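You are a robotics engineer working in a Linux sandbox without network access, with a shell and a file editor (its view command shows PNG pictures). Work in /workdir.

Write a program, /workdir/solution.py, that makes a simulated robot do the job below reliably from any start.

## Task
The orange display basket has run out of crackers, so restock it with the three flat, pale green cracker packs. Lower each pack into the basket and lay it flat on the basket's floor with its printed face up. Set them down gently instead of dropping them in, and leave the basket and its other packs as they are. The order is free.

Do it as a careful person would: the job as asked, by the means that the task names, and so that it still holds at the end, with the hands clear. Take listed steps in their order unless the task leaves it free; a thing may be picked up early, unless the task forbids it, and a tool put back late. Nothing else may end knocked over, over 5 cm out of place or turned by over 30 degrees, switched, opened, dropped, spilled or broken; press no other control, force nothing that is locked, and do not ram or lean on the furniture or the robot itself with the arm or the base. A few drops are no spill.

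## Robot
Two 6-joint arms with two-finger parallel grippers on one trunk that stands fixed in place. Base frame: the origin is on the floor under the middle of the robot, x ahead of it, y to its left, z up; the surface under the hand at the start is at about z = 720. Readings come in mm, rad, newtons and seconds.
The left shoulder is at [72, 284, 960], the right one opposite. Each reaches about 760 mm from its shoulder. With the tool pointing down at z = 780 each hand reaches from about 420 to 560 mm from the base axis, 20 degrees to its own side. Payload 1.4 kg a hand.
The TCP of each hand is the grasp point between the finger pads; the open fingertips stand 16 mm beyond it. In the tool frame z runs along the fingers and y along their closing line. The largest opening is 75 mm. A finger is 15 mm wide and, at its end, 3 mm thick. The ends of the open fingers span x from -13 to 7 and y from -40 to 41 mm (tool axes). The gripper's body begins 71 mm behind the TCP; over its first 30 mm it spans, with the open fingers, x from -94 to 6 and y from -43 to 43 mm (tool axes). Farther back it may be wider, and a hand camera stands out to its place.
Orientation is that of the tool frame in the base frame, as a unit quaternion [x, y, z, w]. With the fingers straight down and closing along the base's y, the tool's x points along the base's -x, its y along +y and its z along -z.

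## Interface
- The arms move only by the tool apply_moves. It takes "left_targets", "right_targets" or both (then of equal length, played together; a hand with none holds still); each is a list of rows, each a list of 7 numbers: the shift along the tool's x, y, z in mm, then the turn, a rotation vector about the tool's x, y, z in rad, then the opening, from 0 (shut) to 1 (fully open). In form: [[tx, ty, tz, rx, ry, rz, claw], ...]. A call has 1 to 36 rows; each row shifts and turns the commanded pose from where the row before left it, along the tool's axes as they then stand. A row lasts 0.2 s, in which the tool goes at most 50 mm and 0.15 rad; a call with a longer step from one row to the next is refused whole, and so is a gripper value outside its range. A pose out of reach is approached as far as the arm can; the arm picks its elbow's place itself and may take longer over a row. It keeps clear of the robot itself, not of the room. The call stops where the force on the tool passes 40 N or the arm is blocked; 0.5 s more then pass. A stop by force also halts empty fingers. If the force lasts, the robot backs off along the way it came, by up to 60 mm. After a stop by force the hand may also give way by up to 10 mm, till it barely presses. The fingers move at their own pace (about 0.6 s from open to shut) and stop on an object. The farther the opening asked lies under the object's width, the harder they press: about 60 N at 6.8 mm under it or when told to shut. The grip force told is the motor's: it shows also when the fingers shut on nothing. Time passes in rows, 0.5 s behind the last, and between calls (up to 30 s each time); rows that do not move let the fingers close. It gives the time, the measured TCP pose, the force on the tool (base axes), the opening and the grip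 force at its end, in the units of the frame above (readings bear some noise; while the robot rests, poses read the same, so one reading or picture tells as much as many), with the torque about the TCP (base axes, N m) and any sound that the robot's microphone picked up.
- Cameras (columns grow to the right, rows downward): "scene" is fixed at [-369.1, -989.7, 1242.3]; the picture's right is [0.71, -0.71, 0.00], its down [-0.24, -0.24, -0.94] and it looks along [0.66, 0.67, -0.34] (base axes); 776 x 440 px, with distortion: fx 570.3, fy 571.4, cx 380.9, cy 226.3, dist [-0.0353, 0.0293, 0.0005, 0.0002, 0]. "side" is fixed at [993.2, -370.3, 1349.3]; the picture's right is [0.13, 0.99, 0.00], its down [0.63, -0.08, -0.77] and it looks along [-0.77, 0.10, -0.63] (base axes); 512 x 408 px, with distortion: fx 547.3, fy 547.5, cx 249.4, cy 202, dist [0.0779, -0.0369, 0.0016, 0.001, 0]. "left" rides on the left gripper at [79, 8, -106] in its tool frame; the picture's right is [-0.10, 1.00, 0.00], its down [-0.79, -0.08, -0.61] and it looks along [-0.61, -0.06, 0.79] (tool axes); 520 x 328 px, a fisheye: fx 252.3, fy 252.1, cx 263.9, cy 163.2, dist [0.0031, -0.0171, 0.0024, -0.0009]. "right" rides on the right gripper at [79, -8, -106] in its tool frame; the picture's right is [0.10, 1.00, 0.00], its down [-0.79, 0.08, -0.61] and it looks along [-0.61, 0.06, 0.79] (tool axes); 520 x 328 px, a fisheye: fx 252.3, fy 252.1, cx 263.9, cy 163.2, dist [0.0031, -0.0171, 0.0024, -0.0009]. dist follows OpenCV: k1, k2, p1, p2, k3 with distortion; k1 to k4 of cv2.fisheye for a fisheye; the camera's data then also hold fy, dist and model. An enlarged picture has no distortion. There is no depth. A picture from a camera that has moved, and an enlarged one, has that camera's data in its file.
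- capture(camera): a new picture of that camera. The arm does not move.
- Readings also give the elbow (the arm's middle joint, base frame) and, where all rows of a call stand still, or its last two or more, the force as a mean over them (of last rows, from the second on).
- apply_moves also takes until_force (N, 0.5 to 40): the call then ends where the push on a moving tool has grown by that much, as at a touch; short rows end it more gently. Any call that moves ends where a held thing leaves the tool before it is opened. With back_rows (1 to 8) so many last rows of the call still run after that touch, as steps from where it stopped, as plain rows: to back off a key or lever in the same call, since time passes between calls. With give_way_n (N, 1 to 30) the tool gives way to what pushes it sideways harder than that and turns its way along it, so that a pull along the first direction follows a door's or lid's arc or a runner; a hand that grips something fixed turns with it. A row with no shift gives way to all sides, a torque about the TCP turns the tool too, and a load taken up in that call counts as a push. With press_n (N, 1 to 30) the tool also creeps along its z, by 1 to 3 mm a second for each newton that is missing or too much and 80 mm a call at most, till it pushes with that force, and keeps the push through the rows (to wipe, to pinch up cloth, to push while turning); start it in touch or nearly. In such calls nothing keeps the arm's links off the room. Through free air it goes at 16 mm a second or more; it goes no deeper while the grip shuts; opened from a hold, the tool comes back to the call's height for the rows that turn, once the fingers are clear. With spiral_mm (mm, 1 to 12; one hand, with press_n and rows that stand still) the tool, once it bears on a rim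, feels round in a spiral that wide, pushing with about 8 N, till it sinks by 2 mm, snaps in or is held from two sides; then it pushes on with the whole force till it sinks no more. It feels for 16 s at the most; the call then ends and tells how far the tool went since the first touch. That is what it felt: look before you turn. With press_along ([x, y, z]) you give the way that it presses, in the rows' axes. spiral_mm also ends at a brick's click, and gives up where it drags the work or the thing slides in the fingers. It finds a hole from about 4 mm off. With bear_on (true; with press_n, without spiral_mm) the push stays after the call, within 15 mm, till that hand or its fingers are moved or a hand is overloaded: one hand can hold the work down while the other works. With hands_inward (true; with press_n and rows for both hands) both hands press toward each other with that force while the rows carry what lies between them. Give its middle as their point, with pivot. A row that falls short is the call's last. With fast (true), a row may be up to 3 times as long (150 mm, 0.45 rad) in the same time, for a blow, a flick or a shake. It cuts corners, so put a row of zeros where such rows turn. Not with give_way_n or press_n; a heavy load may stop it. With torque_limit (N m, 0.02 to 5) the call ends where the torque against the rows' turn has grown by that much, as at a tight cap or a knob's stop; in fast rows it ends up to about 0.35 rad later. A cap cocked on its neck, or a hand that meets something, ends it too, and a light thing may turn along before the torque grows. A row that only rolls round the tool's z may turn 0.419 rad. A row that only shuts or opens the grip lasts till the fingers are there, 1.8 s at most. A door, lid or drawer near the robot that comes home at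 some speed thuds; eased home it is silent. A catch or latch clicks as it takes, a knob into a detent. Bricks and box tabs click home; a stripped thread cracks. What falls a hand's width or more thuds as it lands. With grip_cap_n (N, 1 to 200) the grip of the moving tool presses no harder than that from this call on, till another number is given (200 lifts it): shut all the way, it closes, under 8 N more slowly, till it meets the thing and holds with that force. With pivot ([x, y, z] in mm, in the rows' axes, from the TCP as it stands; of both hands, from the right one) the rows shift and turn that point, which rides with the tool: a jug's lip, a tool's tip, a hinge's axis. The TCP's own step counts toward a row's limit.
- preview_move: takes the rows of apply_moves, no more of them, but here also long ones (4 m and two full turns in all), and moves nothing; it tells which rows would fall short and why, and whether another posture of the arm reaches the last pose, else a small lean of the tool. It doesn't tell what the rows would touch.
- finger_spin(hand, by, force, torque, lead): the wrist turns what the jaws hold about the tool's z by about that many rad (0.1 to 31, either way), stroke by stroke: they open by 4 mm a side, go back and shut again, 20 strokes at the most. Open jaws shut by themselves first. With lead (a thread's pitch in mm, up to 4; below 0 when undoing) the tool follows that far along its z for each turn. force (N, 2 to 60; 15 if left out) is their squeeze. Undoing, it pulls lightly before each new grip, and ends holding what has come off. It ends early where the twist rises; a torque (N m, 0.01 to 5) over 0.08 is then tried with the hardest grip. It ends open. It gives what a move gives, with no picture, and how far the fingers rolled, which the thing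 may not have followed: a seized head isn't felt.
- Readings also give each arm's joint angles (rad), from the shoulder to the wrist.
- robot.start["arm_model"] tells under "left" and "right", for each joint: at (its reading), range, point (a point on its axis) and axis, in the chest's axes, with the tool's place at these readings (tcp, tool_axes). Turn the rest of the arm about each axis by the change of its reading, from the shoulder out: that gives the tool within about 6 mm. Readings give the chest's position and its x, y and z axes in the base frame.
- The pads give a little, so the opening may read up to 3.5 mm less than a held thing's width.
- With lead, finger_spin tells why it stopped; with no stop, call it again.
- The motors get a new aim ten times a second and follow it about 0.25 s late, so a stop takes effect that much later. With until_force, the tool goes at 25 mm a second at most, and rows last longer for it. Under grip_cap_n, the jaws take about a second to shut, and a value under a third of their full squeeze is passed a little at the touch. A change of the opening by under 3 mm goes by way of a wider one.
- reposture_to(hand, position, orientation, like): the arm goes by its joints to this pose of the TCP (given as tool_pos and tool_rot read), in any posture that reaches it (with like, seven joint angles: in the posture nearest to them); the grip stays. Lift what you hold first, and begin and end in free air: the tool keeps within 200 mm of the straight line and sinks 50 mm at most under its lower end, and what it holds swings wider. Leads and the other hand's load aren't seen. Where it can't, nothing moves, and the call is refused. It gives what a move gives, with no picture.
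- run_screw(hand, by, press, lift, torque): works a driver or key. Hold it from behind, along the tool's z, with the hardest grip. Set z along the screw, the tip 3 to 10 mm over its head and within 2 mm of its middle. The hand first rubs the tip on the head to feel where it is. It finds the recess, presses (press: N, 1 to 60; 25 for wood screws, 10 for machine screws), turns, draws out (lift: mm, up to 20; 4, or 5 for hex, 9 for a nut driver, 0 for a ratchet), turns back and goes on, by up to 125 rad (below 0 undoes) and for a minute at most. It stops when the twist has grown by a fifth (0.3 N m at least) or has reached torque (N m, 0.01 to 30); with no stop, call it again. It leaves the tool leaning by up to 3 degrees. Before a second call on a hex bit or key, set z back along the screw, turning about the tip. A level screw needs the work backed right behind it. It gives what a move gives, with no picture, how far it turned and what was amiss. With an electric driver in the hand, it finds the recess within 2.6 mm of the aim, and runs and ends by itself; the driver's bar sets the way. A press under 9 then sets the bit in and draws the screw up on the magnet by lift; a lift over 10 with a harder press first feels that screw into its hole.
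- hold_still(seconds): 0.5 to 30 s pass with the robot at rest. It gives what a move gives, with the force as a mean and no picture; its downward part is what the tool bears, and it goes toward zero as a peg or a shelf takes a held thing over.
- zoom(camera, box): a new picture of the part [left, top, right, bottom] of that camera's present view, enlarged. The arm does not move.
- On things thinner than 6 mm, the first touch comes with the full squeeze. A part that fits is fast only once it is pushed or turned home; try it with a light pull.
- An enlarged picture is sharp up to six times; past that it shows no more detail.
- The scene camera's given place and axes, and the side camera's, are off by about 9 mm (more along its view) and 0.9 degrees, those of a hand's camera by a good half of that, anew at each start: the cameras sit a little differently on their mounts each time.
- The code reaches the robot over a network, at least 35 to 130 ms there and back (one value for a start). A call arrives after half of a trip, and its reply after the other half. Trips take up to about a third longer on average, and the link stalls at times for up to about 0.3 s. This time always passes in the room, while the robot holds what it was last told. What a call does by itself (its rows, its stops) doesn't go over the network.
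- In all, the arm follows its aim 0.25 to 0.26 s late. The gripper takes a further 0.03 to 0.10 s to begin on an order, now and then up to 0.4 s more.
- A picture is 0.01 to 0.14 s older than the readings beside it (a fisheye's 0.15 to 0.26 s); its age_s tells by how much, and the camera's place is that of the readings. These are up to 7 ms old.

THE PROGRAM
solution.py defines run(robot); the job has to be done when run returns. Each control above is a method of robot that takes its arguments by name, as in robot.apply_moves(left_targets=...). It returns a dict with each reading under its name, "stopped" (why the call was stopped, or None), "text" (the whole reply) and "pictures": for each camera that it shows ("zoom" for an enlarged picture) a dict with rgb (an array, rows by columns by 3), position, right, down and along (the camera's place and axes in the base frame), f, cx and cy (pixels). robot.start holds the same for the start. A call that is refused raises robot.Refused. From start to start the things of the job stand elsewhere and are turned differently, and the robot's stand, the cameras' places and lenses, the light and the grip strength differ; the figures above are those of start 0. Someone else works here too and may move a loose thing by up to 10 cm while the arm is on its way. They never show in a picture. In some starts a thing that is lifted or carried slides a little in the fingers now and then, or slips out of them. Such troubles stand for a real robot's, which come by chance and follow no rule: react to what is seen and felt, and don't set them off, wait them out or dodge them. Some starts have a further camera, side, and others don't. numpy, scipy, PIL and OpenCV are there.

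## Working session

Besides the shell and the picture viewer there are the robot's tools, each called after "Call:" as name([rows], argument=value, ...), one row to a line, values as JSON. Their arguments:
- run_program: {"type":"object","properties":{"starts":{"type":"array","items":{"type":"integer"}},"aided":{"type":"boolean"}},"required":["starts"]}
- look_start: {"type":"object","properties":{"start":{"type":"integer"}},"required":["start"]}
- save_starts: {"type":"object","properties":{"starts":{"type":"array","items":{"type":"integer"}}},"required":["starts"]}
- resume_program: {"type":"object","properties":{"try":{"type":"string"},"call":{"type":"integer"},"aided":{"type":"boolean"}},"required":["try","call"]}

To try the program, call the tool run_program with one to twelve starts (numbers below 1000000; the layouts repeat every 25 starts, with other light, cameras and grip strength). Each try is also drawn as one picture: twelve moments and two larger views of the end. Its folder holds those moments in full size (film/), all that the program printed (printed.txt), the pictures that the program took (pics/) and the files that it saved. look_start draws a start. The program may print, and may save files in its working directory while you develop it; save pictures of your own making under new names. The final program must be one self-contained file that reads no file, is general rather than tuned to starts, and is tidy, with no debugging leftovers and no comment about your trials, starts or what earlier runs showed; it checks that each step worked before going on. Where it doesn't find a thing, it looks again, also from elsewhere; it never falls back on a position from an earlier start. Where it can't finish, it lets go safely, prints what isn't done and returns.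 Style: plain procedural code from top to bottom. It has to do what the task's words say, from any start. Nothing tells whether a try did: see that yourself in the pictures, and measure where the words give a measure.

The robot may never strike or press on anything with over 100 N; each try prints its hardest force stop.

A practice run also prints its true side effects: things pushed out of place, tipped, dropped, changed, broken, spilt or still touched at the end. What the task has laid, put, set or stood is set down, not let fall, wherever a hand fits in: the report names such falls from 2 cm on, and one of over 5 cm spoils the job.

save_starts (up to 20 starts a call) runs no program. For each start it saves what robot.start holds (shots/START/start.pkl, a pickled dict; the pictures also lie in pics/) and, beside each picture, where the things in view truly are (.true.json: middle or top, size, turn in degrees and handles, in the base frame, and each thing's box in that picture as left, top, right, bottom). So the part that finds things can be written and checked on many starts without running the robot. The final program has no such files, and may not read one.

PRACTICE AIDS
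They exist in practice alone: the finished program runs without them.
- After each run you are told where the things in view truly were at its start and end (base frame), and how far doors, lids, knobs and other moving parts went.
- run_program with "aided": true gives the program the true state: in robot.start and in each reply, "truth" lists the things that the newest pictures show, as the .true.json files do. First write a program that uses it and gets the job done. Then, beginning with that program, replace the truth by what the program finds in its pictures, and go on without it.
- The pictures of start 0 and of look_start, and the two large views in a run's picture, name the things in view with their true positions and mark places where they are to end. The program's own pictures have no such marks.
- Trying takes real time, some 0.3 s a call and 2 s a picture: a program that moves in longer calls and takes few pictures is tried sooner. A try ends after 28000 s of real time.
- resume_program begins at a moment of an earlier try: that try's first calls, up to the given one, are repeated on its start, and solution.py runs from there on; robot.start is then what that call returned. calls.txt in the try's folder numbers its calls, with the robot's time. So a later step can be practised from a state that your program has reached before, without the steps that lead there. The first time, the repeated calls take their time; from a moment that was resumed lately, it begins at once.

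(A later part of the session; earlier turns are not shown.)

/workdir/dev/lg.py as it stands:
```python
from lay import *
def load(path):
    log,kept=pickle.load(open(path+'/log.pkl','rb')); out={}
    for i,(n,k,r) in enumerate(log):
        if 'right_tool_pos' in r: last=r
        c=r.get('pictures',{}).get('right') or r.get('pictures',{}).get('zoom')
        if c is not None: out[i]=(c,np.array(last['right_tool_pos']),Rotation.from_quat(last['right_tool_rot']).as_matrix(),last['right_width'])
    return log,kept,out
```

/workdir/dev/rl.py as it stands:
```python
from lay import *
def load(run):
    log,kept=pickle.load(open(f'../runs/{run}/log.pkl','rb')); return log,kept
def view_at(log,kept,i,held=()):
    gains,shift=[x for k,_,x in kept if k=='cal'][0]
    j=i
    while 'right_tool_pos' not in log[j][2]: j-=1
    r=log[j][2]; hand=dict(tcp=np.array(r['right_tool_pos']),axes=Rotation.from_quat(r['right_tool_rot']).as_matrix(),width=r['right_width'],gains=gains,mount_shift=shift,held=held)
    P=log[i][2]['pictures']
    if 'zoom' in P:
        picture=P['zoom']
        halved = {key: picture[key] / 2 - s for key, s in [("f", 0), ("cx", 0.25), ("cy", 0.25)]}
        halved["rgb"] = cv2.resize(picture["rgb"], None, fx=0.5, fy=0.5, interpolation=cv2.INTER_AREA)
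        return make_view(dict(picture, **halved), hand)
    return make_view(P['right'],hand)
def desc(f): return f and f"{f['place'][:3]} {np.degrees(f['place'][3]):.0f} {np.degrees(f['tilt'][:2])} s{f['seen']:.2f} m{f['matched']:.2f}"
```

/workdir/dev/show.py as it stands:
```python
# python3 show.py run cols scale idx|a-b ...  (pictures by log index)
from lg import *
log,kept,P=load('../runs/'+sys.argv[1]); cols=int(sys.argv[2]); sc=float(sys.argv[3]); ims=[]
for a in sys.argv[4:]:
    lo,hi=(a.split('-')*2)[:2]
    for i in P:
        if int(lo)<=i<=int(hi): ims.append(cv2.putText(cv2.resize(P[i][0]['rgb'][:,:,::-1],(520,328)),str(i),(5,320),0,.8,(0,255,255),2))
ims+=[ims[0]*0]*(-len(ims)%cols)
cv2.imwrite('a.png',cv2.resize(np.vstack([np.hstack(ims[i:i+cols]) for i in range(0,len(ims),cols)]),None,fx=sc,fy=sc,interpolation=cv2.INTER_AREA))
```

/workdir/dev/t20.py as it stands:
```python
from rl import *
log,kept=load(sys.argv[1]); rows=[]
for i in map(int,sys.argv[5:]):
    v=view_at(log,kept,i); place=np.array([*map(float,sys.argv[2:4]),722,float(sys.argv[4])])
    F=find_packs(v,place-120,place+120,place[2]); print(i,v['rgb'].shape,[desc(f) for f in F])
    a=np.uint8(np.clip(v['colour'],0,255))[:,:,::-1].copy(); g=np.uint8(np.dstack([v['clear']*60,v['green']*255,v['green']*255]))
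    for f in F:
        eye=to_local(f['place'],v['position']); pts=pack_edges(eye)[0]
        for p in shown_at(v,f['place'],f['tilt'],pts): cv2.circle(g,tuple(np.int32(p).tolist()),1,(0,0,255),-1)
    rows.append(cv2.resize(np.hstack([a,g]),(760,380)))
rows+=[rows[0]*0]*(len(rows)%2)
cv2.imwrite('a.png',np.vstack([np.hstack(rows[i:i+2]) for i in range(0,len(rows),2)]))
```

Call:
run_program(starts=[151,152,153,154,156,158,159,160,162,163,141,145])

```text
start 151: the program ran to its end; ended at 279 s after 273 calls; force stops 0; side effects: none; picture: runs/029_start151/film.png
truly, at the start (base frame, mm): cracker pack middle [415.0, -424.0, 725.0], turned 174.0 degrees; orange display basket top [507.0, -105.0, 726.0], turned 179.0 degrees; cracker pack middle [535.0, -396.0, 725.0], turned 173.0 degrees; cracker pack middle [589.0, -504.0, 725.0], turned 98.0 degrees; display basket middle [507.0, -111.0, 802.0], turned 179.0 degrees; tea biscuit pack middle [558.0, 5.0, 759.0], turned 179.0 degrees; crisp bag middle [455.0, 209.0, 741.0], turned -89.0 degrees; sandwich biscuit pack middle [607.0, -26.0, 753.0], turned 178.0 degrees; sandwich biscuit pack middle [612.0, -11.0, 753.0], turned 177.0 degrees; sandwich biscuit pack middle [618.0, -58.0, 753.0], turned 178.0 degrees; sandwich biscuit pack middle [620.0, -42.0, 753.0], turned 177.0 degrees; sandwich biscuit pack middle [616.0, -89.0, 753.0], turned 178.0 degrees; sandwich biscuit pack middle [620.0, -73.0, 753.0], turned 178.0 degrees; sandwich biscuit pack middle [615.0, -104.0, 753.0], turned 178.0 degrees; sandwich biscuit pack middle [618.0, -120.0, 753.0], turned 178.0 degrees; sandwich biscuit pack middle [619.0, -136.0, 753.0], turned 178.0 degrees
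truly, at the end (base frame, mm): cracker pack middle [390.0, -35.0, 731.0], turned -91.0 degrees; orange display basket top [507.0, -105.0, 726.0], turned 179.0 degrees; cracker pack middle [388.0, -144.0, 731.0], turned 89.0 degrees; cracker pack middle [484.0, -150.0, 731.0], turned 89.0 degrees; crisp bag middle [417.0, 358.0, 741.0], turned 3.0 degrees; crisp bag middle [455.0, 209.0, 741.0], turned -89.0 degrees; display basket middle [507.0, -111.0, 802.0], turned 179.0 degrees; sandwich biscuit pack middle [614.0, -214.0, 753.0], turned 177.0 degrees; sandwich biscuit pack middle [611.0, -198.0, 753.0], turned 177.0 degrees; tea biscuit pack middle [558.0, 5.0, 759.0], turned 179.0 degrees
truly, parts that move: basket lid turns from 0 (shut) to 180 (open) degrees: 180 at the start, 180 to 180 on the way, 180 at the end; spray bottle trigger turns from 0 (shut) to 20 (open) degrees: -0 at the start, -0 to -0 on the way, -0 at the end; kitchen scale tare button slides from 0 (shut) to 2 (open) mm: -0 at the start, -0 to -0 on the way, -0 at the end
All three cracker packs lie on the basket's floor.

start 152: the program ran to its end; ended at 297 s after 273 calls; force stops 0; side effects: none; picture: runs/029_start152/film.png
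truly, at the start (base frame, mm): cracker pack middle [401.0, -409.0, 725.0], turned -52.0 degrees; orange display basket top [450.0, -118.0, 726.0], turned 0.0 degrees; cracker pack middle [518.0, -392.0, 725.0], turned 85.0 degrees; cracker pack middle [677.0, -366.0, 725.0], turned -100.0 degrees; sandwich biscuit pack middle [341.0, -12.0, 753.0], turned -1.0 degrees; sandwich biscuit pack middle [344.0, -27.0, 753.0], turned -1.0 degrees; sandwich biscuit pack middle [342.0, -43.0, 753.0], turned -1.0 degrees; sandwich biscuit pack middle [340.0, -59.0, 753.0], turned -1.0 degrees; sandwich biscuit pack middle [340.0, -74.0, 753.0], turned -1.0 degrees; sandwich biscuit pack middle [337.0, -90.0, 753.0], turned -1.0 degrees; sandwich biscuit pack middle [338.0, -106.0, 753.0], turned -1.0 degrees; sandwich biscuit pack middle [342.0, -121.0, 753.0], turned -1.0 degrees; sandwich biscuit pack middle [342.0, -137.0, 753.0], turned -1.0 degrees; sandwich biscuit pack middle [338.0, -152.0, 753.0], turned -1.0 degrees; display basket middle [450.0, -112.0, 802.0], turned 0.0 degrees; sandwich biscuit pack middle [340.0, -168.0, 753.0], turned -1.0 degrees
truly, at the end (base frame, mm): cracker pack middle [480.0, -91.0, 731.0], turned 90.0 degrees; orange display basket top [450.0, -118.0, 726.0], turned 0.0 degrees; cracker pack middle [576.0, -58.0, 731.0], turned 1.0 degrees; cracker pack middle [527.0, -185.0, 731.0], turned -179.0 degrees; crisp bag middle [417.0, 358.0, 741.0], turned 3.0 degrees; tea biscuit pack middle [307.0, -254.0, 759.0], turned 0.0 degrees; crisp bag middle [455.0, 209.0, 741.0], turned -89.0 degrees; tea biscuit pack middle [306.0, -243.0, 759.0], turned 0.0 degrees; tea biscuit pack middle [307.0, -231.0, 759.0], turned 0.0 degrees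; tea biscuit pack middle [402.0, -229.0, 759.0], turned 0.0 degrees; sandwich biscuit pack middle [347.0, -215.0, 753.0], turned -1.0 degrees; sandwich biscuit pack middle [352.0, -199.0, 753.0], turned -1.0 degrees; sandwich biscuit pack middle [338.0, -184.0, 753.0], turned -1.0 degrees; sandwich biscuit pack middle [340.0, -168.0, 753.0], turned -1.0 degrees; sandwich biscuit pack middle [338.0, -152.0, 753.0], turned -1.0 degrees; sandwich biscuit pack middle [342.0, -137.0, 753.0], turned -1.0 degrees
truly, parts that move: spray bottle trigger turns from 0 (shut) to 20 (open) degrees: -0 at the start, -0 to -0 on the way, -0 at the end; kitchen scale tare button slides from 0 (shut) to 2 (open) mm: -0 at the start, -0 to -0 on the way, -0 at the end
All three cracker packs lie on the basket's floor.

start 153: the program ran to its end; ended at 254 s after 243 calls; force stops 0; side effects: none; picture: runs/029_start153/film.png
truly, at the start (base frame, mm): cracker pack middle [347.0, -379.0, 725.0], turned -106.0 degrees; orange display basket top [407.0, -57.0, 726.0], turned 178.0 degrees; cracker pack middle [461.0, -364.0, 725.0], turned 163.0 degrees; cracker pack middle [480.0, -506.0, 725.0], turned 109.0 degrees; display basket middle [407.0, -63.0, 802.0], turned 178.0 degrees; tea biscuit pack middle [459.0, 52.0, 759.0], turned 178.0 degrees; sandwich biscuit pack middle [508.0, 20.0, 753.0], turned 177.0 degrees; sandwich biscuit pack middle [516.0, -42.0, 753.0], turned 177.0 degrees; sandwich biscuit pack middle [515.0, -58.0, 753.0], turned 177.0 degrees; sandwich biscuit pack middle [519.0, -11.0, 753.0], turned 177.0 degrees; sandwich biscuit pack middle [520.0, -27.0, 753.0], turned 177.0 degrees; sandwich biscuit pack middle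 [518.0, -74.0, 753.0], turned 177.0 degrees; sandwich biscuit pack middle [513.0, 36.0, 753.0], turned 177.0 degrees; sandwich biscuit pack middle [521.0, 4.0, 753.0], turned 177.0 degrees; sandwich biscuit pack middle [519.0, -89.0, 753.0], turned 177.0 degrees; sandwich biscuit pack middle [515.0, -105.0, 753.0], turned 177.0 degrees
truly, at the end (base frame, mm): cracker pack middle [384.0, -17.0, 731.0], turned -91.0 degrees; orange display basket top [407.0, -57.0, 726.0], turned 178.0 degrees; cracker pack middle [299.0, -17.0, 731.0], turned -91.0 degrees; cracker pack middle [369.0, -128.0, 731.0], turned 179.0 degrees; crisp bag middle [367.0, 358.0, 741.0], turned 3.0 degrees; crisp bag middle [405.0, 209.0, 741.0], turned -89.0 degrees; tea biscuit pack middle [459.0, 53.0, 759.0], turned 178.0 degrees; tea biscuit pack middle [556.0, 74.0, 759.0], turned 178.0 degrees; sandwich biscuit pack middle [513.0, 36.0, 753.0], turned 177.0 degrees; sandwich biscuit pack middle [513.0, -167.0, 753.0], turned 177.0 degrees; tea biscuit pack middle [555.0, 62.0, 759.0], turned 178.0 degrees; sandwich biscuit pack middle [508.0, 20.0, 753.0], turned 177.0 degrees; tea biscuit pack middle [555.0, 50.0, 759.0], turned 178.0 degrees; sandwich biscuit pack middle [510.0, -151.0, 753.0], turned 176.0 degrees; sandwich biscuit pack middle [513.0, -136.0, 753.0], turned 177.0 degrees; sandwich biscuit pack middle [521.0, 4.0, 753.0], turned 177.0 degrees
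truly, parts that move: spray bottle trigger turns from 0 (shut) to 20 (open) degrees: -0 at the start, -0 to -0 on the way, -0 at the end
All three cracker packs lie on the basket's floor.

start 154: the program ran to its end; ended at 585 s after 473 calls; force stops 0; side effects: none; picture: runs/029_start154/film.png
truly, at the start (base frame, mm): cracker pack middle [450.0, -456.0, 725.0], turned -1.0 degrees; orange display basket top [521.0, -103.0, 726.0], turned 171.0 degrees; cracker pack middle [560.0, -390.0, 725.0], turned -90.0 degrees; cracker pack middle [659.0, -407.0, 725.0], turned -10.0 degrees; display basket middle [520.0, -108.0, 802.0], turned 171.0 degrees; tea biscuit pack middle [585.0, 1.0, 759.0], turned 171.0 degrees; crisp bag middle [505.0, 209.0, 741.0], turned -89.0 degrees; basket lid middle [61.0, -496.0, 605.0], turned to 180.0 degrees (shut 0.0, open 180.0); sandwich biscuit pack middle [630.0, -37.0, 753.0], turned 170.0 degrees; sandwich biscuit pack middle [637.0, -22.0, 753.0], turned 170.0 degrees; sandwich biscuit pack middle [637.0, -70.0, 753.0], turned 170.0 degrees; sandwich biscuit pack middle [631.0, -100.0, 753.0], turned 170.0 degrees; sandwich biscuit pack middle [641.0, -54.0, 753.0], turned 170.0 degrees; sandwich biscuit pack middle [637.0, -85.0, 753.0], turned 170.0 degrees; sandwich biscuit pack middle [628.0, -116.0, 753.0], turned 170.0 degrees; sandwich biscuit pack middle [629.0, -132.0, 753.0], turned 170.0 degrees
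truly, at the end (base frame, mm): cracker pack middle [411.0, -59.0, 731.0], turned 81.0 degrees; orange display basket top [521.0, -102.0, 726.0], turned 171.0 degrees; cracker pack middle [477.0, -172.0, 731.0], turned 172.0 degrees; cracker pack middle [502.0, -73.0, 731.0], turned 81.0 degrees; crisp bag middle [467.0, 358.0, 741.0], turned 3.0 degrees; crisp bag middle [505.0, 209.0, 741.0], turned -89.0 degrees; sandwich biscuit pack middle [613.0, -224.0, 753.0], turned 170.0 degrees; display basket middle [520.0, -108.0, 802.0], turned 171.0 degrees; sandwich biscuit pack middle [612.0, -208.0, 753.0], turned 170.0 degrees; sandwich biscuit pack middle [616.0, -193.0, 753.0], turned 170.0 degrees
truly, parts that move: basket lid turns from 0 (shut) to 180 (open) degrees: 180 at the start, 180 to 180 on the way, 180 at the end; spray bottle trigger turns from 0 (shut) to 20 (open) degrees: -0 at the start, -0 to -0 on the way, -0 at the end; kitchen scale tare button slides from 0 (shut) to 2 (open) mm: -0 at the start, -0 to -0 on the way, -0 at the end
All three cracker packs lie on the basket's floor.

start 156: the program ran to its end; ended at 292 s after 279 calls; force stops 0; side effects: none; picture: runs/029_start156/film.png
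truly, at the start (base frame, mm): cracker pack middle [410.0, -463.0, 725.0], turned -44.0 degrees; orange display basket top [470.0, -81.0, 726.0], turned 4.0 degrees; cracker pack middle [549.0, -415.0, 725.0], turned 79.0 degrees; cracker pack middle [655.0, -381.0, 725.0], turned -174.0 degrees; sandwich biscuit pack middle [358.0, -13.0, 753.0], turned 2.0 degrees; sandwich biscuit pack middle [355.0, 18.0, 753.0], turned 2.0 degrees; sandwich biscuit pack middle [359.0, 3.0, 753.0], turned 2.0 degrees; sandwich biscuit pack middle [357.0, -28.0, 753.0], turned 2.0 degrees; sandwich biscuit pack middle [358.0, -44.0, 753.0], turned 2.0 degrees; sandwich biscuit pack middle [356.0, -60.0, 753.0], turned 2.0 degrees; sandwich biscuit pack middle [358.0, -75.0, 753.0], turned 3.0 degrees; sandwich biscuit pack middle [363.0, -91.0, 753.0], turned 2.0 degrees; sandwich biscuit pack middle [364.0, -106.0, 753.0], turned 3.0 degrees; sandwich biscuit pack middle [361.0, -122.0, 753.0], turned 2.0 degrees; sandwich biscuit pack middle [364.0, -137.0, 753.0], turned 2.0 degrees; sandwich biscuit pack middle [363.0, -153.0, 753.0], turned 2.0 degrees
truly, at the end (base frame, mm): cracker pack middle [589.0, -23.0, 731.0], turned 3.0 degrees; orange display basket top [470.0, -81.0, 726.0], turned 4.0 degrees; cracker pack middle [499.0, -28.0, 731.0], turned 94.0 degrees; cracker pack middle [544.0, -134.0, 731.0], turned -176.0 degrees; crisp bag middle [417.0, 358.0, 741.0], turned 3.0 degrees; crisp bag middle [455.0, 209.0, 741.0], turned -89.0 degrees; tea biscuit pack middle [336.0, -226.0, 759.0], turned 4.0 degrees; tea biscuit pack middle [335.0, -214.0, 759.0], turned 4.0 degrees; tea biscuit pack middle [334.0, -202.0, 759.0], turned 4.0 degrees; sandwich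 biscuit pack middle [374.0, -184.0, 753.0], turned 2.0 degrees; tea biscuit pack middle [429.0, -195.0, 759.0], turned 4.0 degrees; sandwich biscuit pack middle [378.0, -168.0, 753.0], turned 2.0 degrees; sandwich biscuit pack middle [355.0, 18.0, 753.0], turned 2.0 degrees; sandwich biscuit pack middle [363.0, -153.0, 753.0], turned 2.0 degrees; sandwich biscuit pack middle [359.0, 3.0, 753.0], turned 2.0 degrees; sandwich biscuit pack middle [364.0, -137.0, 753.0], turned 2.0 degrees
truly, parts that move: basket lid turns from 0 (shut) to 180 (open) degrees: 180 at the start, 180 to 180 on the way, 180 at the end; spray bottle trigger turns from 0 (shut) to 20 (open) degrees: -0 at the start, -0 to -0 on the way, -0 at the end
All three cracker packs lie on the basket's floor.

start 158: the program ran to its end; ended at 299 s after 268 calls; force stops 0; side effects: none; picture: runs/029_start158/film.png
truly, at the start (base frame, mm): cracker pack middle [342.0, -442.0, 725.0], turned -107.0 degrees; orange display basket top [413.0, -99.0, 726.0], turned -3.0 degrees; cracker pack middle [471.0, -374.0, 725.0], turned 97.0 degrees; cracker pack middle [635.0, -367.0, 725.0], turned -104.0 degrees; sandwich biscuit pack middle [306.0, -34.0, 753.0], turned -4.0 degrees; sandwich biscuit pack middle [306.0, -50.0, 753.0], turned -4.0 degrees; sandwich biscuit pack middle [308.0, -18.0, 753.0], turned -4.0 degrees; sandwich biscuit pack middle [302.0, -65.0, 753.0], turned -4.0 degrees; sandwich biscuit pack middle [311.0, -3.0, 753.0], turned -4.0 degrees; sandwich biscuit pack middle [302.0, -81.0, 753.0], turned -4.0 degrees; sandwich biscuit pack middle [309.0, 13.0, 753.0], turned -4.0 degrees; sandwich biscuit pack middle [305.0, -96.0, 753.0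], turned -4.0 degrees; sandwich biscuit pack middle [304.0, -112.0, 753.0], turned -4.0 degrees; sandwich biscuit pack middle [299.0, -127.0, 753.0], turned -4.0 degrees; sandwich biscuit pack middle [301.0, -143.0, 753.0], turned -4.0 degrees; display basket middle [413.0, -93.0, 802.0], turned -3.0 degrees
truly, at the end (base frame, mm): cracker pack middle [541.0, -21.0, 731.0], turned 178.0 degrees; orange display basket top [413.0, -99.0, 726.0], turned -3.0 degrees; cracker pack middle [487.0, -180.0, 731.0], turned -93.0 degrees; cracker pack middle [432.0, -36.0, 731.0], turned -2.0 degrees; crisp bag middle [367.0, 358.0, 741.0], turned 3.0 degrees; crisp bag middle [405.0, 209.0, 741.0], turned -89.0 degrees; tea biscuit pack middle [262.0, -228.0, 759.0], turned -3.0 degrees; tea biscuit pack middle [263.0, -216.0, 759.0], turned -3.0 degrees; tea biscuit pack middle [359.0, -208.0, 759.0], turned -3.0 degrees; tea biscuit pack middle [264.0, -204.0, 759.0], turned -3.0 degrees; sandwich biscuit pack middle [305.0, -190.0, 753.0], turned -4.0 degrees; sandwich biscuit pack middle [311.0, -175.0, 753.0], turned -4.0 degrees; sandwich biscuit pack middle [309.0, 13.0, 753.0], turned -4.0 degrees; sandwich biscuit pack middle [298.0, -159.0, 753.0], turned -4.0 degrees; sandwich biscuit pack middle [311.0, -3.0, 753.0], turned -4.0 degrees; sandwich biscuit pack middle [301.0, -143.0, 753.0], turned -4.0 degrees
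truly, parts that move: spray bottle trigger turns from 0 (shut) to 20 (open) degrees: -0 at the start, -0 to -0 on the way, -0 at the end; kitchen scale tare button slides from 0 (shut) to 2 (open) mm: -0 at the start, -0 to -0 on the way, -0 at the end
All three cracker packs lie on the basket's floor.

start 159: the program ran to its end; ended at 324 s after 309 calls; force stops 0; side effects: none; picture: runs/029_start159/film.png
truly, at the start (base frame, mm): cracker pack middle [397.0, -431.0, 725.0], turned 170.0 degrees; orange display basket top [499.0, -70.0, 726.0], turned -90.0 degrees; cracker pack middle [554.0, -377.0, 725.0], turned -21.0 degrees; cracker pack middle [544.0, -486.0, 725.0], turned -1.0 degrees; tea biscuit pack middle [388.0, -22.0, 759.0], turned -90.0 degrees; tea biscuit pack middle [363.0, 74.0, 759.0], turned -90.0 degrees; sandwich biscuit pack middle [403.0, 33.0, 753.0], turned -92.0 degrees; tea biscuit pack middle [375.0, 74.0, 759.0], turned -90.0 degrees; tea biscuit pack middle [387.0, 74.0, 759.0], turned -90.0 degrees; sandwich biscuit pack middle [419.0, 28.0, 753.0], turned -91.0 degrees; sandwich biscuit pack middle [434.0, 42.0, 753.0], turned -92.0 degrees; sandwich biscuit pack middle [450.0, 40.0, 753.0], turned -91.0 degrees; sandwich biscuit pack middle [465.0, 42.0, 753.0], turned -91.0 degrees; sandwich biscuit pack middle [481.0, 38.0, 753.0], turned -91.0 degrees; display basket middle [505.0, -70.0, 802.0], turned -90.0 degrees; sandwich biscuit pack middle [497.0, 38.0, 753.0], turned -91.0 degrees
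truly, at the end (base frame, mm): cracker pack middle [555.0, -177.0, 731.0], turned 180.0 degrees; orange display basket top [499.0, -70.0, 726.0], turned -90.0 degrees; cracker pack middle [466.0, -83.0, 731.0], turned 0.0 degrees; cracker pack middle [461.0, -180.0, 731.0], turned 0.0 degrees; crisp bag middle [417.0, 358.0, 741.0], turned 3.0 degrees; crisp bag middle [455.0, 209.0, 741.0], turned -89.0 degrees; tea biscuit pack middle [363.0, 74.0, 759.0], turned -90.0 degrees; tea biscuit pack middle [375.0, 74.0, 759.0], turned -90.0 degrees; tea biscuit pack middle [387.0, 74.0, 759.0], turned -90.0 degrees; sandwich biscuit pack middle [403.0, 33.0, 753.0], turned -92.0 degrees; sandwich biscuit pack middle [434.0, 42.0, 753.0], turned -92.0 degrees; sandwich biscuit pack middle [419.0, 28.0, 753.0], turned -91.0 degrees; sandwich biscuit pack middle [450.0, 40.0, 753.0], turned -91.0 degrees; sandwich biscuit pack middle [465.0, 42.0, 753.0], turned -91.0 degrees; sandwich biscuit pack middle [481.0, 38.0, 753.0], turned -91.0 degrees; sandwich biscuit pack middle [497.0, 38.0, 753.0], turned -91.0 degrees
truly, parts that move: spray bottle trigger turns from 0 (shut) to 20 (open) degrees: -0 at the start, -0 to -0 on the way, -0 at the end; kitchen scale tare button slides from 0 (shut) to 2 (open) mm: -0 at the start, -0 to -0 on the way, -0 at the end
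All three cracker packs lie on the basket's floor.

start 160: the program ran to its end; ended at 367 s after 324 calls; force stops 0; side effects: none; picture: runs/029_start160/film.png
truly, at the start (base frame, mm): cracker pack middle [411.0, -419.0, 725.0], turned 12.0 degrees; orange display basket top [474.0, -98.0, 726.0], turned -9.0 degrees; cracker pack middle [510.0, -390.0, 725.0], turned -90.0 degrees; cracker pack middle [635.0, -387.0, 725.0], turned -115.0 degrees; sandwich biscuit pack middle [368.0, -53.0, 753.0], turned -11.0 degrees; sandwich biscuit pack middle [373.0, -38.0, 753.0], turned -11.0 degrees; sandwich biscuit pack middle [375.0, -22.0, 753.0], turned -11.0 degrees; sandwich biscuit pack middle [366.0, -68.0, 753.0], turned -10.0 degrees; sandwich biscuit pack middle [380.0, -7.0, 753.0], turned -11.0 degrees; sandwich biscuit pack middle [384.0, 8.0, 753.0], turned -11.0 degrees; sandwich biscuit pack middle [367.0, -84.0, 753.0], turned -11.0 degrees; sandwich biscuit pack middle [384.0, 24.0, 753.0], turned -11.0 degrees; sandwich biscuit pack middle [364.0, -99.0, 753.0], turned -10.0 degrees; sandwich biscuit pack middle [358.0, -114.0, 753.0], turned -11.0 degrees; sandwich biscuit pack middle [358.0, -130.0, 753.0], turned -11.0 degrees; sandwich biscuit pack middle [353.0, -145.0, 753.0], turned -11.0 degrees
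truly, at the end (base frame, mm): cracker pack middle [595.0, -96.0, 731.0], turned -10.0 degrees; orange display basket top [474.0, -98.0, 726.0], turned -9.0 degrees; cracker pack middle [518.0, -35.0, 731.0], turned -100.0 degrees; cracker pack middle [540.0, -180.0, 731.0], turned 170.0 degrees; crisp bag middle [417.0, 358.0, 741.0], turned 3.0 degrees; crisp bag middle [455.0, 209.0, 741.0], turned -89.0 degrees; tea biscuit pack middle [310.0, -210.0, 759.0], turned -9.0 degrees; tea biscuit pack middle [312.0, -198.0, 759.0], turned -9.0 degrees; tea biscuit pack middle [314.0, -186.0, 759.0], turned -9.0 degrees; tea biscuit pack middle [408.0, -201.0, 759.0], turned -9.0 degrees; sandwich biscuit pack middle [357.0, -177.0, 753.0], turned -11.0 degrees; sandwich biscuit pack middle [364.0, -163.0, 753.0], turned -11.0 degrees; sandwich biscuit pack middle [384.0, 24.0, 753.0], turned -11.0 degrees; sandwich biscuit pack middle [353.0, -145.0, 753.0], turned -11.0 degrees; sandwich biscuit pack middle [384.0, 8.0, 753.0], turned -11.0 degrees; sandwich biscuit pack middle [358.0, -130.0, 753.0], turned -11.0 degrees
truly, parts that move: basket lid turns from 0 (shut) to 180 (open) degrees: 180 at the start, 180 to 180 on the way, 180 at the end; spray bottle trigger turns from 0 (shut) to 20 (open) degrees: -0 at the start, -0 to -0 on the way, -0 at the end; kitchen scale tare button slides from 0 (shut) to 2 (open) mm: -0 at the start, -0 to -0 on the way, -0 at the end
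All three cracker packs lie on the basket's floor.

start 162: the program ran to its end; ended at 336 s after 309 calls; force stops 0; side effects: none; picture: runs/029_start162/film.png
truly, at the start (base frame, mm): cracker pack middle [403.0, -505.0, 725.0], turned 114.0 degrees; orange display basket top [526.0, -97.0, 726.0], turned 177.0 degrees; cracker pack middle [540.0, -384.0, 725.0], turned -73.0 degrees; cracker pack middle [655.0, -395.0, 725.0], turned 98.0 degrees; display basket middle [526.0, -103.0, 802.0], turned 177.0 degrees; crisp bag middle [455.0, 209.0, 741.0], turned -89.0 degrees; tea biscuit pack middle [581.0, 11.0, 759.0], turned 177.0 degrees; sandwich biscuit pack middle [629.0, -23.0, 753.0], turned 175.0 degrees; sandwich biscuit pack middle [635.0, -7.0, 753.0], turned 175.0 degrees; sandwich biscuit pack middle [639.0, -54.0, 753.0], turned 175.0 degrees; sandwich biscuit pack middle [635.0, -85.0, 753.0], turned 175.0 degrees; sandwich biscuit pack middle [642.0, -39.0, 753.0], turned 175.0 degrees; sandwich biscuit pack middle [634.0, -101.0, 753.0], turned 175.0 degrees; sandwich biscuit pack middle [640.0, -70.0, 753.0], turned 175.0 degrees; sandwich biscuit pack middle [637.0, -117.0, 753.0], turned 175.0 degrees; sandwich biscuit pack middle [637.0, -132.0, 753.0], turned 175.0 degrees
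truly, at the end (base frame, mm): cracker pack middle [508.0, -66.0, 731.0], turned -94.0 degrees; orange display basket top [526.0, -98.0, 726.0], turned 177.0 degrees; cracker pack middle [483.0, -169.0, 731.0], turned -3.0 degrees; cracker pack middle [423.0, -51.0, 731.0], turned -93.0 degrees; crisp bag middle [417.0, 358.0, 741.0], turned 3.0 degrees; crisp bag middle [455.0, 209.0, 741.0], turned -89.0 degrees; display basket middle [526.0, -103.0, 802.0], turned 177.0 degrees
truly, parts that move: basket lid turns from 0 (shut) to 180 (open) degrees: 180 at the start, 180 to 180 on the way, 180 at the end; spray bottle trigger turns from 0 (shut) to 20 (open) degrees: -0 at the start, -0 to -0 on the way, -0 at the end; kitchen scale tare button slides from 0 (shut) to 2 (open) mm: -0 at the start, -0 to -0 on the way, -0 at the end
All three cracker packs lie on the basket's floor.

start 163: the program ran to its end; ended at 300 s after 269 calls; force stops 0; side effects: none; picture: runs/029_start163/film.png
truly, at the start (base frame, mm): cracker pack middle [353.0, -436.0, 725.0], turned 42.0 degrees; orange display basket top [413.0, -84.0, 726.0], turned -6.0 degrees; cracker pack middle [460.0, -390.0, 725.0], turned -90.0 degrees; cracker pack middle [631.0, -396.0, 725.0], turned -115.0 degrees; sandwich biscuit pack middle [305.0, -43.0, 753.0], turned -8.0 degrees; sandwich biscuit pack middle [304.0, -59.0, 753.0], turned -7.0 degrees; sandwich biscuit pack middle [309.0, -28.0, 753.0], turned -8.0 degrees; sandwich biscuit pack middle [306.0, -75.0, 753.0], turned -8.0 degrees; sandwich biscuit pack middle [310.0, -12.0, 753.0], turned -8.0 degrees; sandwich biscuit pack middle [304.0, -90.0, 753.0], turned -7.0 degrees; sandwich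 biscuit pack middle [314.0, 3.0, 753.0], turned -8.0 degrees; sandwich biscuit pack middle [298.0, -105.0, 753.0], turned -8.0 degrees; sandwich biscuit pack middle [318.0, 18.0, 753.0], turned -8.0 degrees; sandwich biscuit pack middle [299.0, -121.0, 753.0], turned -8.0 degrees; sandwich biscuit pack middle [317.0, 34.0, 753.0], turned -8.0 degrees; sandwich biscuit pack middle [295.0, -136.0, 753.0], turned -8.0 degrees
truly, at the end (base frame, mm): cracker pack middle [438.0, -44.0, 731.0], turned 84.0 degrees; orange display basket top [413.0, -84.0, 726.0], turned -6.0 degrees; cracker pack middle [533.0, -32.0, 731.0], turned -96.0 degrees; cracker pack middle [477.0, -155.0, 731.0], turned 175.0 degrees; crisp bag middle [367.0, 358.0, 741.0], turned 3.0 degrees; crisp bag middle [405.0, 209.0, 741.0], turned -89.0 degrees; tea biscuit pack middle [255.0, -203.0, 759.0], turned -6.0 degrees; tea biscuit pack middle [353.0, -189.0, 759.0], turned -6.0 degrees; tea biscuit pack middle [257.0, -191.0, 759.0], turned -6.0 degrees; sandwich biscuit pack middle [317.0, 34.0, 753.0], turned -8.0 degrees; tea biscuit pack middle [258.0, -180.0, 759.0], turned -6.0 degrees; sandwich biscuit pack middle [318.0, 18.0, 753.0], turned -8.0 degrees; sandwich biscuit pack middle [301.0, -168.0, 753.0], turned -8.0 degrees; sandwich biscuit pack middle [314.0, 3.0, 753.0], turned -8.0 degrees; sandwich biscuit pack middle [307.0, -153.0, 753.0], turned -8.0 degrees; sandwich biscuit pack middle [310.0, -12.0, 753.0], turned -8.0 degrees
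truly, parts that move: spray bottle trigger turns from 0 (shut) to 20 (open) degrees: -0 at the start, -0 to -0 on the way, -0 at the end; kitchen scale tare button slides from 0 (shut) to 2 (open) mm: -0 at the start, -0 to -0 on the way, -0 at the end
All three cracker packs lie on the basket's floor.

start 141: the program ran to its end; ended at 318 s after 306 calls; force stops 0; side effects: none; picture: runs/029_start141/film.png
truly, at the start (base frame, mm): cracker pack middle [406.0, -477.0, 725.0], turned 1.0 degrees; orange display basket top [489.0, -109.0, 726.0], turned 1.0 degrees; cracker pack middle [483.0, -361.0, 725.0], turned -154.0 degrees; cracker pack middle [634.0, -397.0, 725.0], turned 9.0 degrees; sandwich biscuit pack middle [378.0, -5.0, 753.0], turned 0.0 degrees; sandwich biscuit pack middle [381.0, -21.0, 753.0], turned 0.0 degrees; sandwich biscuit pack middle [379.0, -36.0, 753.0], turned 0.0 degrees; sandwich biscuit pack middle [378.0, -52.0, 753.0], turned 0.0 degrees; sandwich biscuit pack middle [379.0, -68.0, 753.0], turned 0.0 degrees; sandwich biscuit pack middle [376.0, -83.0, 753.0], turned 0.0 degrees; tea biscuit pack middle [349.0, -248.0, 759.0], turned 1.0 degrees; sandwich biscuit pack middle [377.0, -99.0, 753.0], turned 0.0 degrees; tea biscuit pack middle [348.0, -237.0, 759.0], turned 1.0 degrees; sandwich biscuit pack middle [381.0, -114.0, 753.0], turned 0.0 degrees; tea biscuit pack middle [348.0, -225.0, 759.0], turned 1.0 degrees; sandwich biscuit pack middle [381.0, -130.0, 753.0], turned 0.0 degrees
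truly, at the end (base frame, mm): cracker pack middle [516.0, -156.0, 731.0], turned 91.0 degrees; orange display basket top [489.0, -109.0, 726.0], turned 1.0 degrees; cracker pack middle [611.0, -164.0, 731.0], turned -179.0 degrees; cracker pack middle [615.0, -57.0, 731.0], turned 2.0 degrees; crisp bag middle [417.0, 358.0, 741.0], turned 3.0 degrees; crisp bag middle [455.0, 209.0, 741.0], turned -89.0 degrees; tea biscuit pack middle [349.0, -248.0, 759.0], turned 1.0 degrees; tea biscuit pack middle [348.0, -237.0, 759.0], turned 1.0 degrees; tea biscuit pack middle [348.0, -225.0, 759.0], turned 1.0 degrees; sandwich biscuit pack middle [389.0, -208.0, 753.0], turned 0.0 degrees; tea biscuit pack middle [444.0, -221.0, 759.0], turned 1.0 degrees; sandwich biscuit pack middle [393.0, -192.0, 753.0], turned 0.0 degrees; sandwich biscuit pack middle [379.0, -177.0, 753.0], turned 0.0 degrees; sandwich biscuit pack middle [381.0, -161.0, 753.0], turned 0.0 degrees; sandwich biscuit pack middle [378.0, -146.0, 753.0], turned 0.0 degrees; sandwich biscuit pack middle [378.0, -5.0, 753.0], turned 0.0 degrees
truly, parts that move: spray bottle trigger turns from 0 (shut) to 20 (open) degrees: -0 at the start, -0 to -0 on the way, -0 at the end; kitchen scale tare button slides from 0 (shut) to 2 (open) mm: -0 at the start, -0 to -0 on the way, -0 at the end
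All three cracker packs lie on the basket's floor.

start 145: the program ran to its end; ended at 336 s after 308 calls; force stops 0; side effects: none; picture: runs/029_start145/film.png
truly, at the start (base frame, mm): cracker pack middle [400.0, -439.0, 725.0], turned 9.0 degrees; orange display basket top [472.0, -78.0, 726.0], turned -4.0 degrees; cracker pack middle [558.0, -508.0, 725.0], turned 169.0 degrees; cracker pack middle [603.0, -367.0, 725.0], turned -106.0 degrees; sandwich biscuit pack middle [361.0, -42.0, 753.0], turned -5.0 degrees; sandwich biscuit pack middle [366.0, -11.0, 753.0], turned -5.0 degrees; sandwich biscuit pack middle [365.0, -27.0, 753.0], turned -5.0 degrees; sandwich biscuit pack middle [369.0, 4.0, 753.0], turned -5.0 degrees; sandwich biscuit pack middle [361.0, -58.0, 753.0], turned -5.0 degrees; sandwich biscuit pack middle [372.0, 20.0, 753.0], turned -6.0 degrees; sandwich biscuit pack middle [364.0, -73.0, 753.0], turned -5.0 degrees; sandwich biscuit pack middle [370.0, 36.0, 753.0], turned -5.0 degrees; sandwich biscuit pack middle [362.0, -89.0, 753.0], turned -5.0 degrees; sandwich biscuit pack middle [358.0, -104.0, 753.0], turned -5.0 degrees; sandwich biscuit pack middle [359.0, -120.0, 753.0], turned -5.0 degrees; sandwich biscuit pack middle [356.0, -135.0, 753.0], turned -5.0 degrees
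truly, at the end (base frame, mm): cracker pack middle [593.0, -42.0, 731.0], turned -2.0 degrees; orange display basket top [472.0, -78.0, 726.0], turned -4.0 degrees; cracker pack middle [536.0, -148.0, 731.0], turned 177.0 degrees; cracker pack middle [494.0, -2.0, 731.0], turned 177.0 degrees; crisp bag middle [417.0, 358.0, 741.0], turned 3.0 degrees; crisp bag middle [455.0, 209.0, 741.0], turned -89.0 degrees; tea biscuit pack middle [319.0, -204.0, 759.0], turned -4.0 degrees; tea biscuit pack middle [320.0, -192.0, 759.0], turned -4.0 degrees; tea biscuit pack middle [321.0, -180.0, 759.0], turned -4.0 degrees; sandwich biscuit pack middle [370.0, 36.0, 753.0], turned -5.0 degrees; tea biscuit pack middle [416.0, -186.0, 759.0], turned -4.0 degrees; sandwich biscuit pack middle [363.0, -167.0, 753.0], turned -5.0 degrees; sandwich biscuit pack middle [372.0, 20.0, 753.0], turned -6.0 degrees; sandwich biscuit pack middle [368.0, -152.0, 753.0], turned -5.0 degrees; sandwich biscuit pack middle [369.0, 5.0, 753.0], turned -5.0 degrees; sandwich biscuit pack middle [356.0, -135.0, 753.0], turned -5.0 degrees
truly, parts that move: spray bottle trigger turns from 0 (shut) to 20 (open) degrees: -0 at the start, -0 to -0 on the way, -0 at the end; kitchen scale tare button slides from 0 (shut) to 2 (open) mm: -0 at the start, -0 to -0 on the way, -0 at the end
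All three cracker packs lie on the basket's floor.
```

```bash
cd /workdir && python3 dev/sm.py 029 | cut -c1-330; grep -E 'step|STUCK|home|gap|down|truer|table' runs/029_start154/dbg.txt | cut -c1-150 | awk '{i=substr($1,2)+0} i>95 && i<300' | head -70
```

```text
029_start141 318s lag8 low-3 | G0.5/16 gone41 | G0.2/15 f(0,0,-0) | G0.5/16 f(6,2,4) | S0.45@488 | G0.4/13 271:hold 66.3 [7.7 3.8 -2.5] [1.2] [-6.2 5.2] 0.44 f(5,1,1)
029_start145 336s lag9 low-5 | G0.5/15 gone41 | G0.5/15 f(1,1,6) | G0.3/21 f(4,1,2) | S0.3@606 | G0.3/17 f(1,1,5)
029_start151 279s lag7 low-2 | G0.4/14 61:hold 66.3 [-1.3 -0.7 -0.7] [0.1] [0.5 1.8] 0.44 f(1,4,2) | G0.1/16 f(-0,1,-0) | S0.45@592 | G0.2/14 f(0,1,0)
029_start152 297s lag7 low-6 | G0.5/15 f(5,2,2) | G0.1/22 f(-0,-1,1) | S0.65@682 | G0.2/25 f(1,0,1)
029_start153 254s lag9 low-2 | G0.3/20 f(5,4,4) | G0.2/17 f(1,2,3) | G0.2/26 f(-0,-0,1)
029_start154 585s lag8 low-15 | G0.1/18 f(2,2,-1) | G0.5/15 f(6,4,8) | S0.55@568 | S0.65@666 gone207 | S0.55@664 gone230 | S0.65@666 gone254 | S0.65@665 gone278 | S0.65@665 gone301 | S0.7@664 gone324 | S0.7@665 gone347 | S0.65@586 | G0.3/19 436:basket [17.5 -2.5 0.8] [-0.1]  f(1,0,2)
029_start156 292s lag8 low-2 | G0.5/15 f(3,2,4) | G0.2/22 f(1,0,2) | S0.55@662 | G0.2/26 244:hold 66.6 [-8.9 2.4 5.1] [-1.] [-1. 5.8] 0.61 f(1,0,1)
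029_start158 298s lag9 low-2 | G0.5/16 f(6,2,3) | G0.0/28 f(0,-0,0) | S0.55@639 | G0.0/19 f(1,1,1)
029_start159 324s lag6 low-8 | G0.2/17 63:basket [2.6 -15.8 -0.7] [1.5]  f(5,2,3) | G0.2/17 138:basket [0.4 -17.5 -4.6] [1.3]  f(8,2,2) | S0.55@553 gone188 | S0.3@508 | G0.2/10 276:hold 66.4 [-7.2 -5.2 7.2] [1.7] [2.2 6.6] 0.55 f(5,3,4)
029_start160 367s lag8 low-5 | G0.4/19 f(3,2,4) | G0.4/20 f(5,3,4) | S0.65@640 | S0.55@607 gone206 | S0.65@570 | G0.2/26 f(2,1,1)
029_start162 336s lag10 low-7 | G0.3/17 f(4,3,-0) | S0.65@541 | G0.2/26 f(-1,-0,-2) | S0.65@662 | G0.2/29 f(-0,-1,1)
029_start163 299s lag9 low-2 | G0.1/14 f(-0,0,3) | G0.5/13 134:hold 66.4 [-6.7 2.5 2. ] [-1.4] [-0.2 4.3] 0.38 f(1,0,1) | S0.45@634 | G0.2/32 f(-0,-0,-0)
[102 104s]   table [664.9 -411.8 723.1] 1.0 [652.8 -403.3 716.6] [-2.1 -3.5] 0.99 1.0
[103 104s]   table [578.3 -393.7 716.6] 1.0 [565. -394.1 725.6] [-0.4 -1.4] 0.98 1.0
[105 108s]   truer [652.8 -403.3 716.6] [659.7 -405.7 721.1] 1.0
[107 109s]   truer [565. -394.1 725.6] [567.5 -389. 726.9] 1.0
[107 109s] step {'pack': [659.7 -405.7 720. -0.2] 'slot': [497.7 -68.6 726. 7.7 0.5 14.8]} [24.7 -24.3 6. ]
[113 116s]   home 75.0 [663.6 -410.8 725.4] [-9.5] [0.3 -4.4] 0.99 [6.1 -5.6 -68. ]
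[113 116s]     gap [32.4 36.2]
[115 118s]   home 46.64 [657.9 -412.8 721.3] [-9.5] [-0.1 -3.5] 0.99 [-3.8 -5.7 -35.4]
[115 118s]     gap [32.4 39.8]
[117 119s]   home 29.0 [662. -413.4 725.8] [-9.6] [-0.7 -3.9] 1.0 [4. 0.5 -26.2]
[117 119s]     gap [32.4 39.1]
[133 131s]   down True [-1.2 0.6 -3. ] [-0.2 1.6 -0.1]
[174 180s]   table [580.1 -394.3 716. ] 1.0 [565.4 -394.8 725.5] [-0.3 -1.4] 0.98 1.0
[176 182s]   truer [565.4 -394.8 725.5] [568. -388.5 725.9] 1.0
[176 182s] step {'pack': [568. -388.5 720. 1.6] 'slide': 1.33 0.55 [0. 0. 11.] [-45. -30. 0.]} False
[181 191s]   home 100 [560.3 -390.1 723.2] [89.5] [0.4 -2.8] 0.99 [53.2 -21.9 -97.4]
[181 191s]     gap [39. 42.7]
[184 193s]   home 48 [575.2 -357.1 723.2] [90.7] [2.9 -0.8] 0.85 [65.5 -5.1 -50.1]
[184 193s]     gap [39. 7.1]
[200 215s]   table [633.6 -328.4 710.3] 0.59 [665.5 -333.4 708.3] [0.8 4.9] 0.7 0.99
[202 218s]   truer [665.5 -333.4 708.3] None
[202 218s] step {'pack': [665.5 -333.4 720. 0. ] 'slide': 0.24 0.65 [-10. -61. 11.] [-90. -90. 0.]} False
[207 227s]   home 100 None
[223 248s]   table [629.1 -330.9 713.4] 0.47 [664.2 -334.4 711.1] [0.9 5. ] 0.71 0.99
[225 252s]   truer [664.2 -334.4 711.1] None
[225 252s] step {'pack': [664.2 -334.4 720. 0. ] 'slide': -0.06 0.55 [0. -61. 11.] [-90. -90. 0.]} False
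[230 260s]   home 100 None
[246 281s]   table [646. -328.2 709.1] 0.64 [665.9 -334.3 707.1] [0.9 4.8] 0.7 0.99
[247 281s]   table [590.1 -327.7 724.3] 0.58 [583.6 -327.7 725.4] [-0.1 -1.5] 0.61 0.99
[249 285s]   truer [665.9 -334.3 707.1] None
[249 285s] step {'pack': [665.9 -334.3 720. 0. ] 'slide': -0.06 0.65 [-10. -61. 11.] [-90. -90. 0.]} False
[254 294s]   home 100 None
[270 314s]   table [643.8 -327.4 709.7] 0.62 [665.2 -333.7 707.6] [0.9 4.9] 0.7 0.99
[271 314s]   table [589.9 -326.8 724.4] 0.57 [583.4 -327. 725.6] [-0.1 -1.5] 0.61 0.99
[273 318s]   truer [665.2 -333.7 707.6] None
[273 318s] step {'pack': [665.2 -333.7 720. 0. ] 'slide': 0.24 0.65 [-10. -61. 11.] [-90. -75. 0.]} False
[278 330s]   home 100 None
[294 351s]   table [646.7 -328.5 708.6] 0.64 [664.9 -333.4 706.6] [0.8 4.7] 0.7 0.99
[296 354s]   truer [664.9 -333.4 706.6] None
[296 354s] step {'pack': [664.9 -333.4 720. 0. ] 'slide': -0.06 0.65 [-25. -61. 11.] [-90. -75. 0.]} False
```

```bash
cd /workdir && grep -E 'step|STUCK|home|gap|down|truer|table' runs/029_start154/dbg.txt | cut -c1-150 | awk '{i=substr($1,2)+0} i>347 && i<400' | head -14; cd dev; python3 show.py 029_start154 5 0.55 195-202 247 249; cp a.png b.png; python3 t20.py 029_start154 600 -330 1.57 200 202; python3 -c "
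import cv2,numpy as np; a=cv2.imread('a.png'); b=cv2.imread('b.png'); cv2.imwrite('a.png',np.vstack([cv2.resize(a,(b.shape[1],int(a.shape[0]*b.shape[1]/a.shape[1]))),b]))"
```

```text
[363 466s]   table [595.4 -323.9 722. ] 0.58 [583.9 -326.6 723.2] [-0. -1.6] 0.61 0.99
[367 469s]   table [598.6 -318. 716.8] 0.82 [583.6 -325.3 720.2] [0.5 -2.4] 0.85 1.0
[369 471s]   truer [583.6 -325.3 720.2] [585.6 -318. 727.5] 1.0
[369 471s] step {'pack': [585.6 -318. 720. 1.6] 'slide': -0.03 0.65 [-10. -61. 11.] [-60. -90. 0.]} False
[374 484s]   home 100 [585.8 -323.3 728.4] [91.4] [0.7 -1. ] 0.99 [75.2 -5.6 -93.4]
[374 484s]     gap [16.3 21. ]
[377 487s]   home 48 [584.6 -324.6 727.3] [91.7] [1. -0.9] 0.98 [33.5 -0.3 -50.5]
[377 487s]     gap [16.3 22.7]
[379 488s]   home 20 [584.7 -323.7 725.7] [92.7] [1.7 -1. ] 0.85 [14.8 1.7 -19.9]
[379 488s]     gap [16.3 21.8]
200 (260, 260, 3) ['[ 582.8 -326.   723.2] 90 [-0.2 -1.8] s0.61 m0.60']
202 (260, 260, 3) ['[ 586.4 -320.7  726.4] 90 [ 0.2 -1.5] s1.00 m0.99']
```

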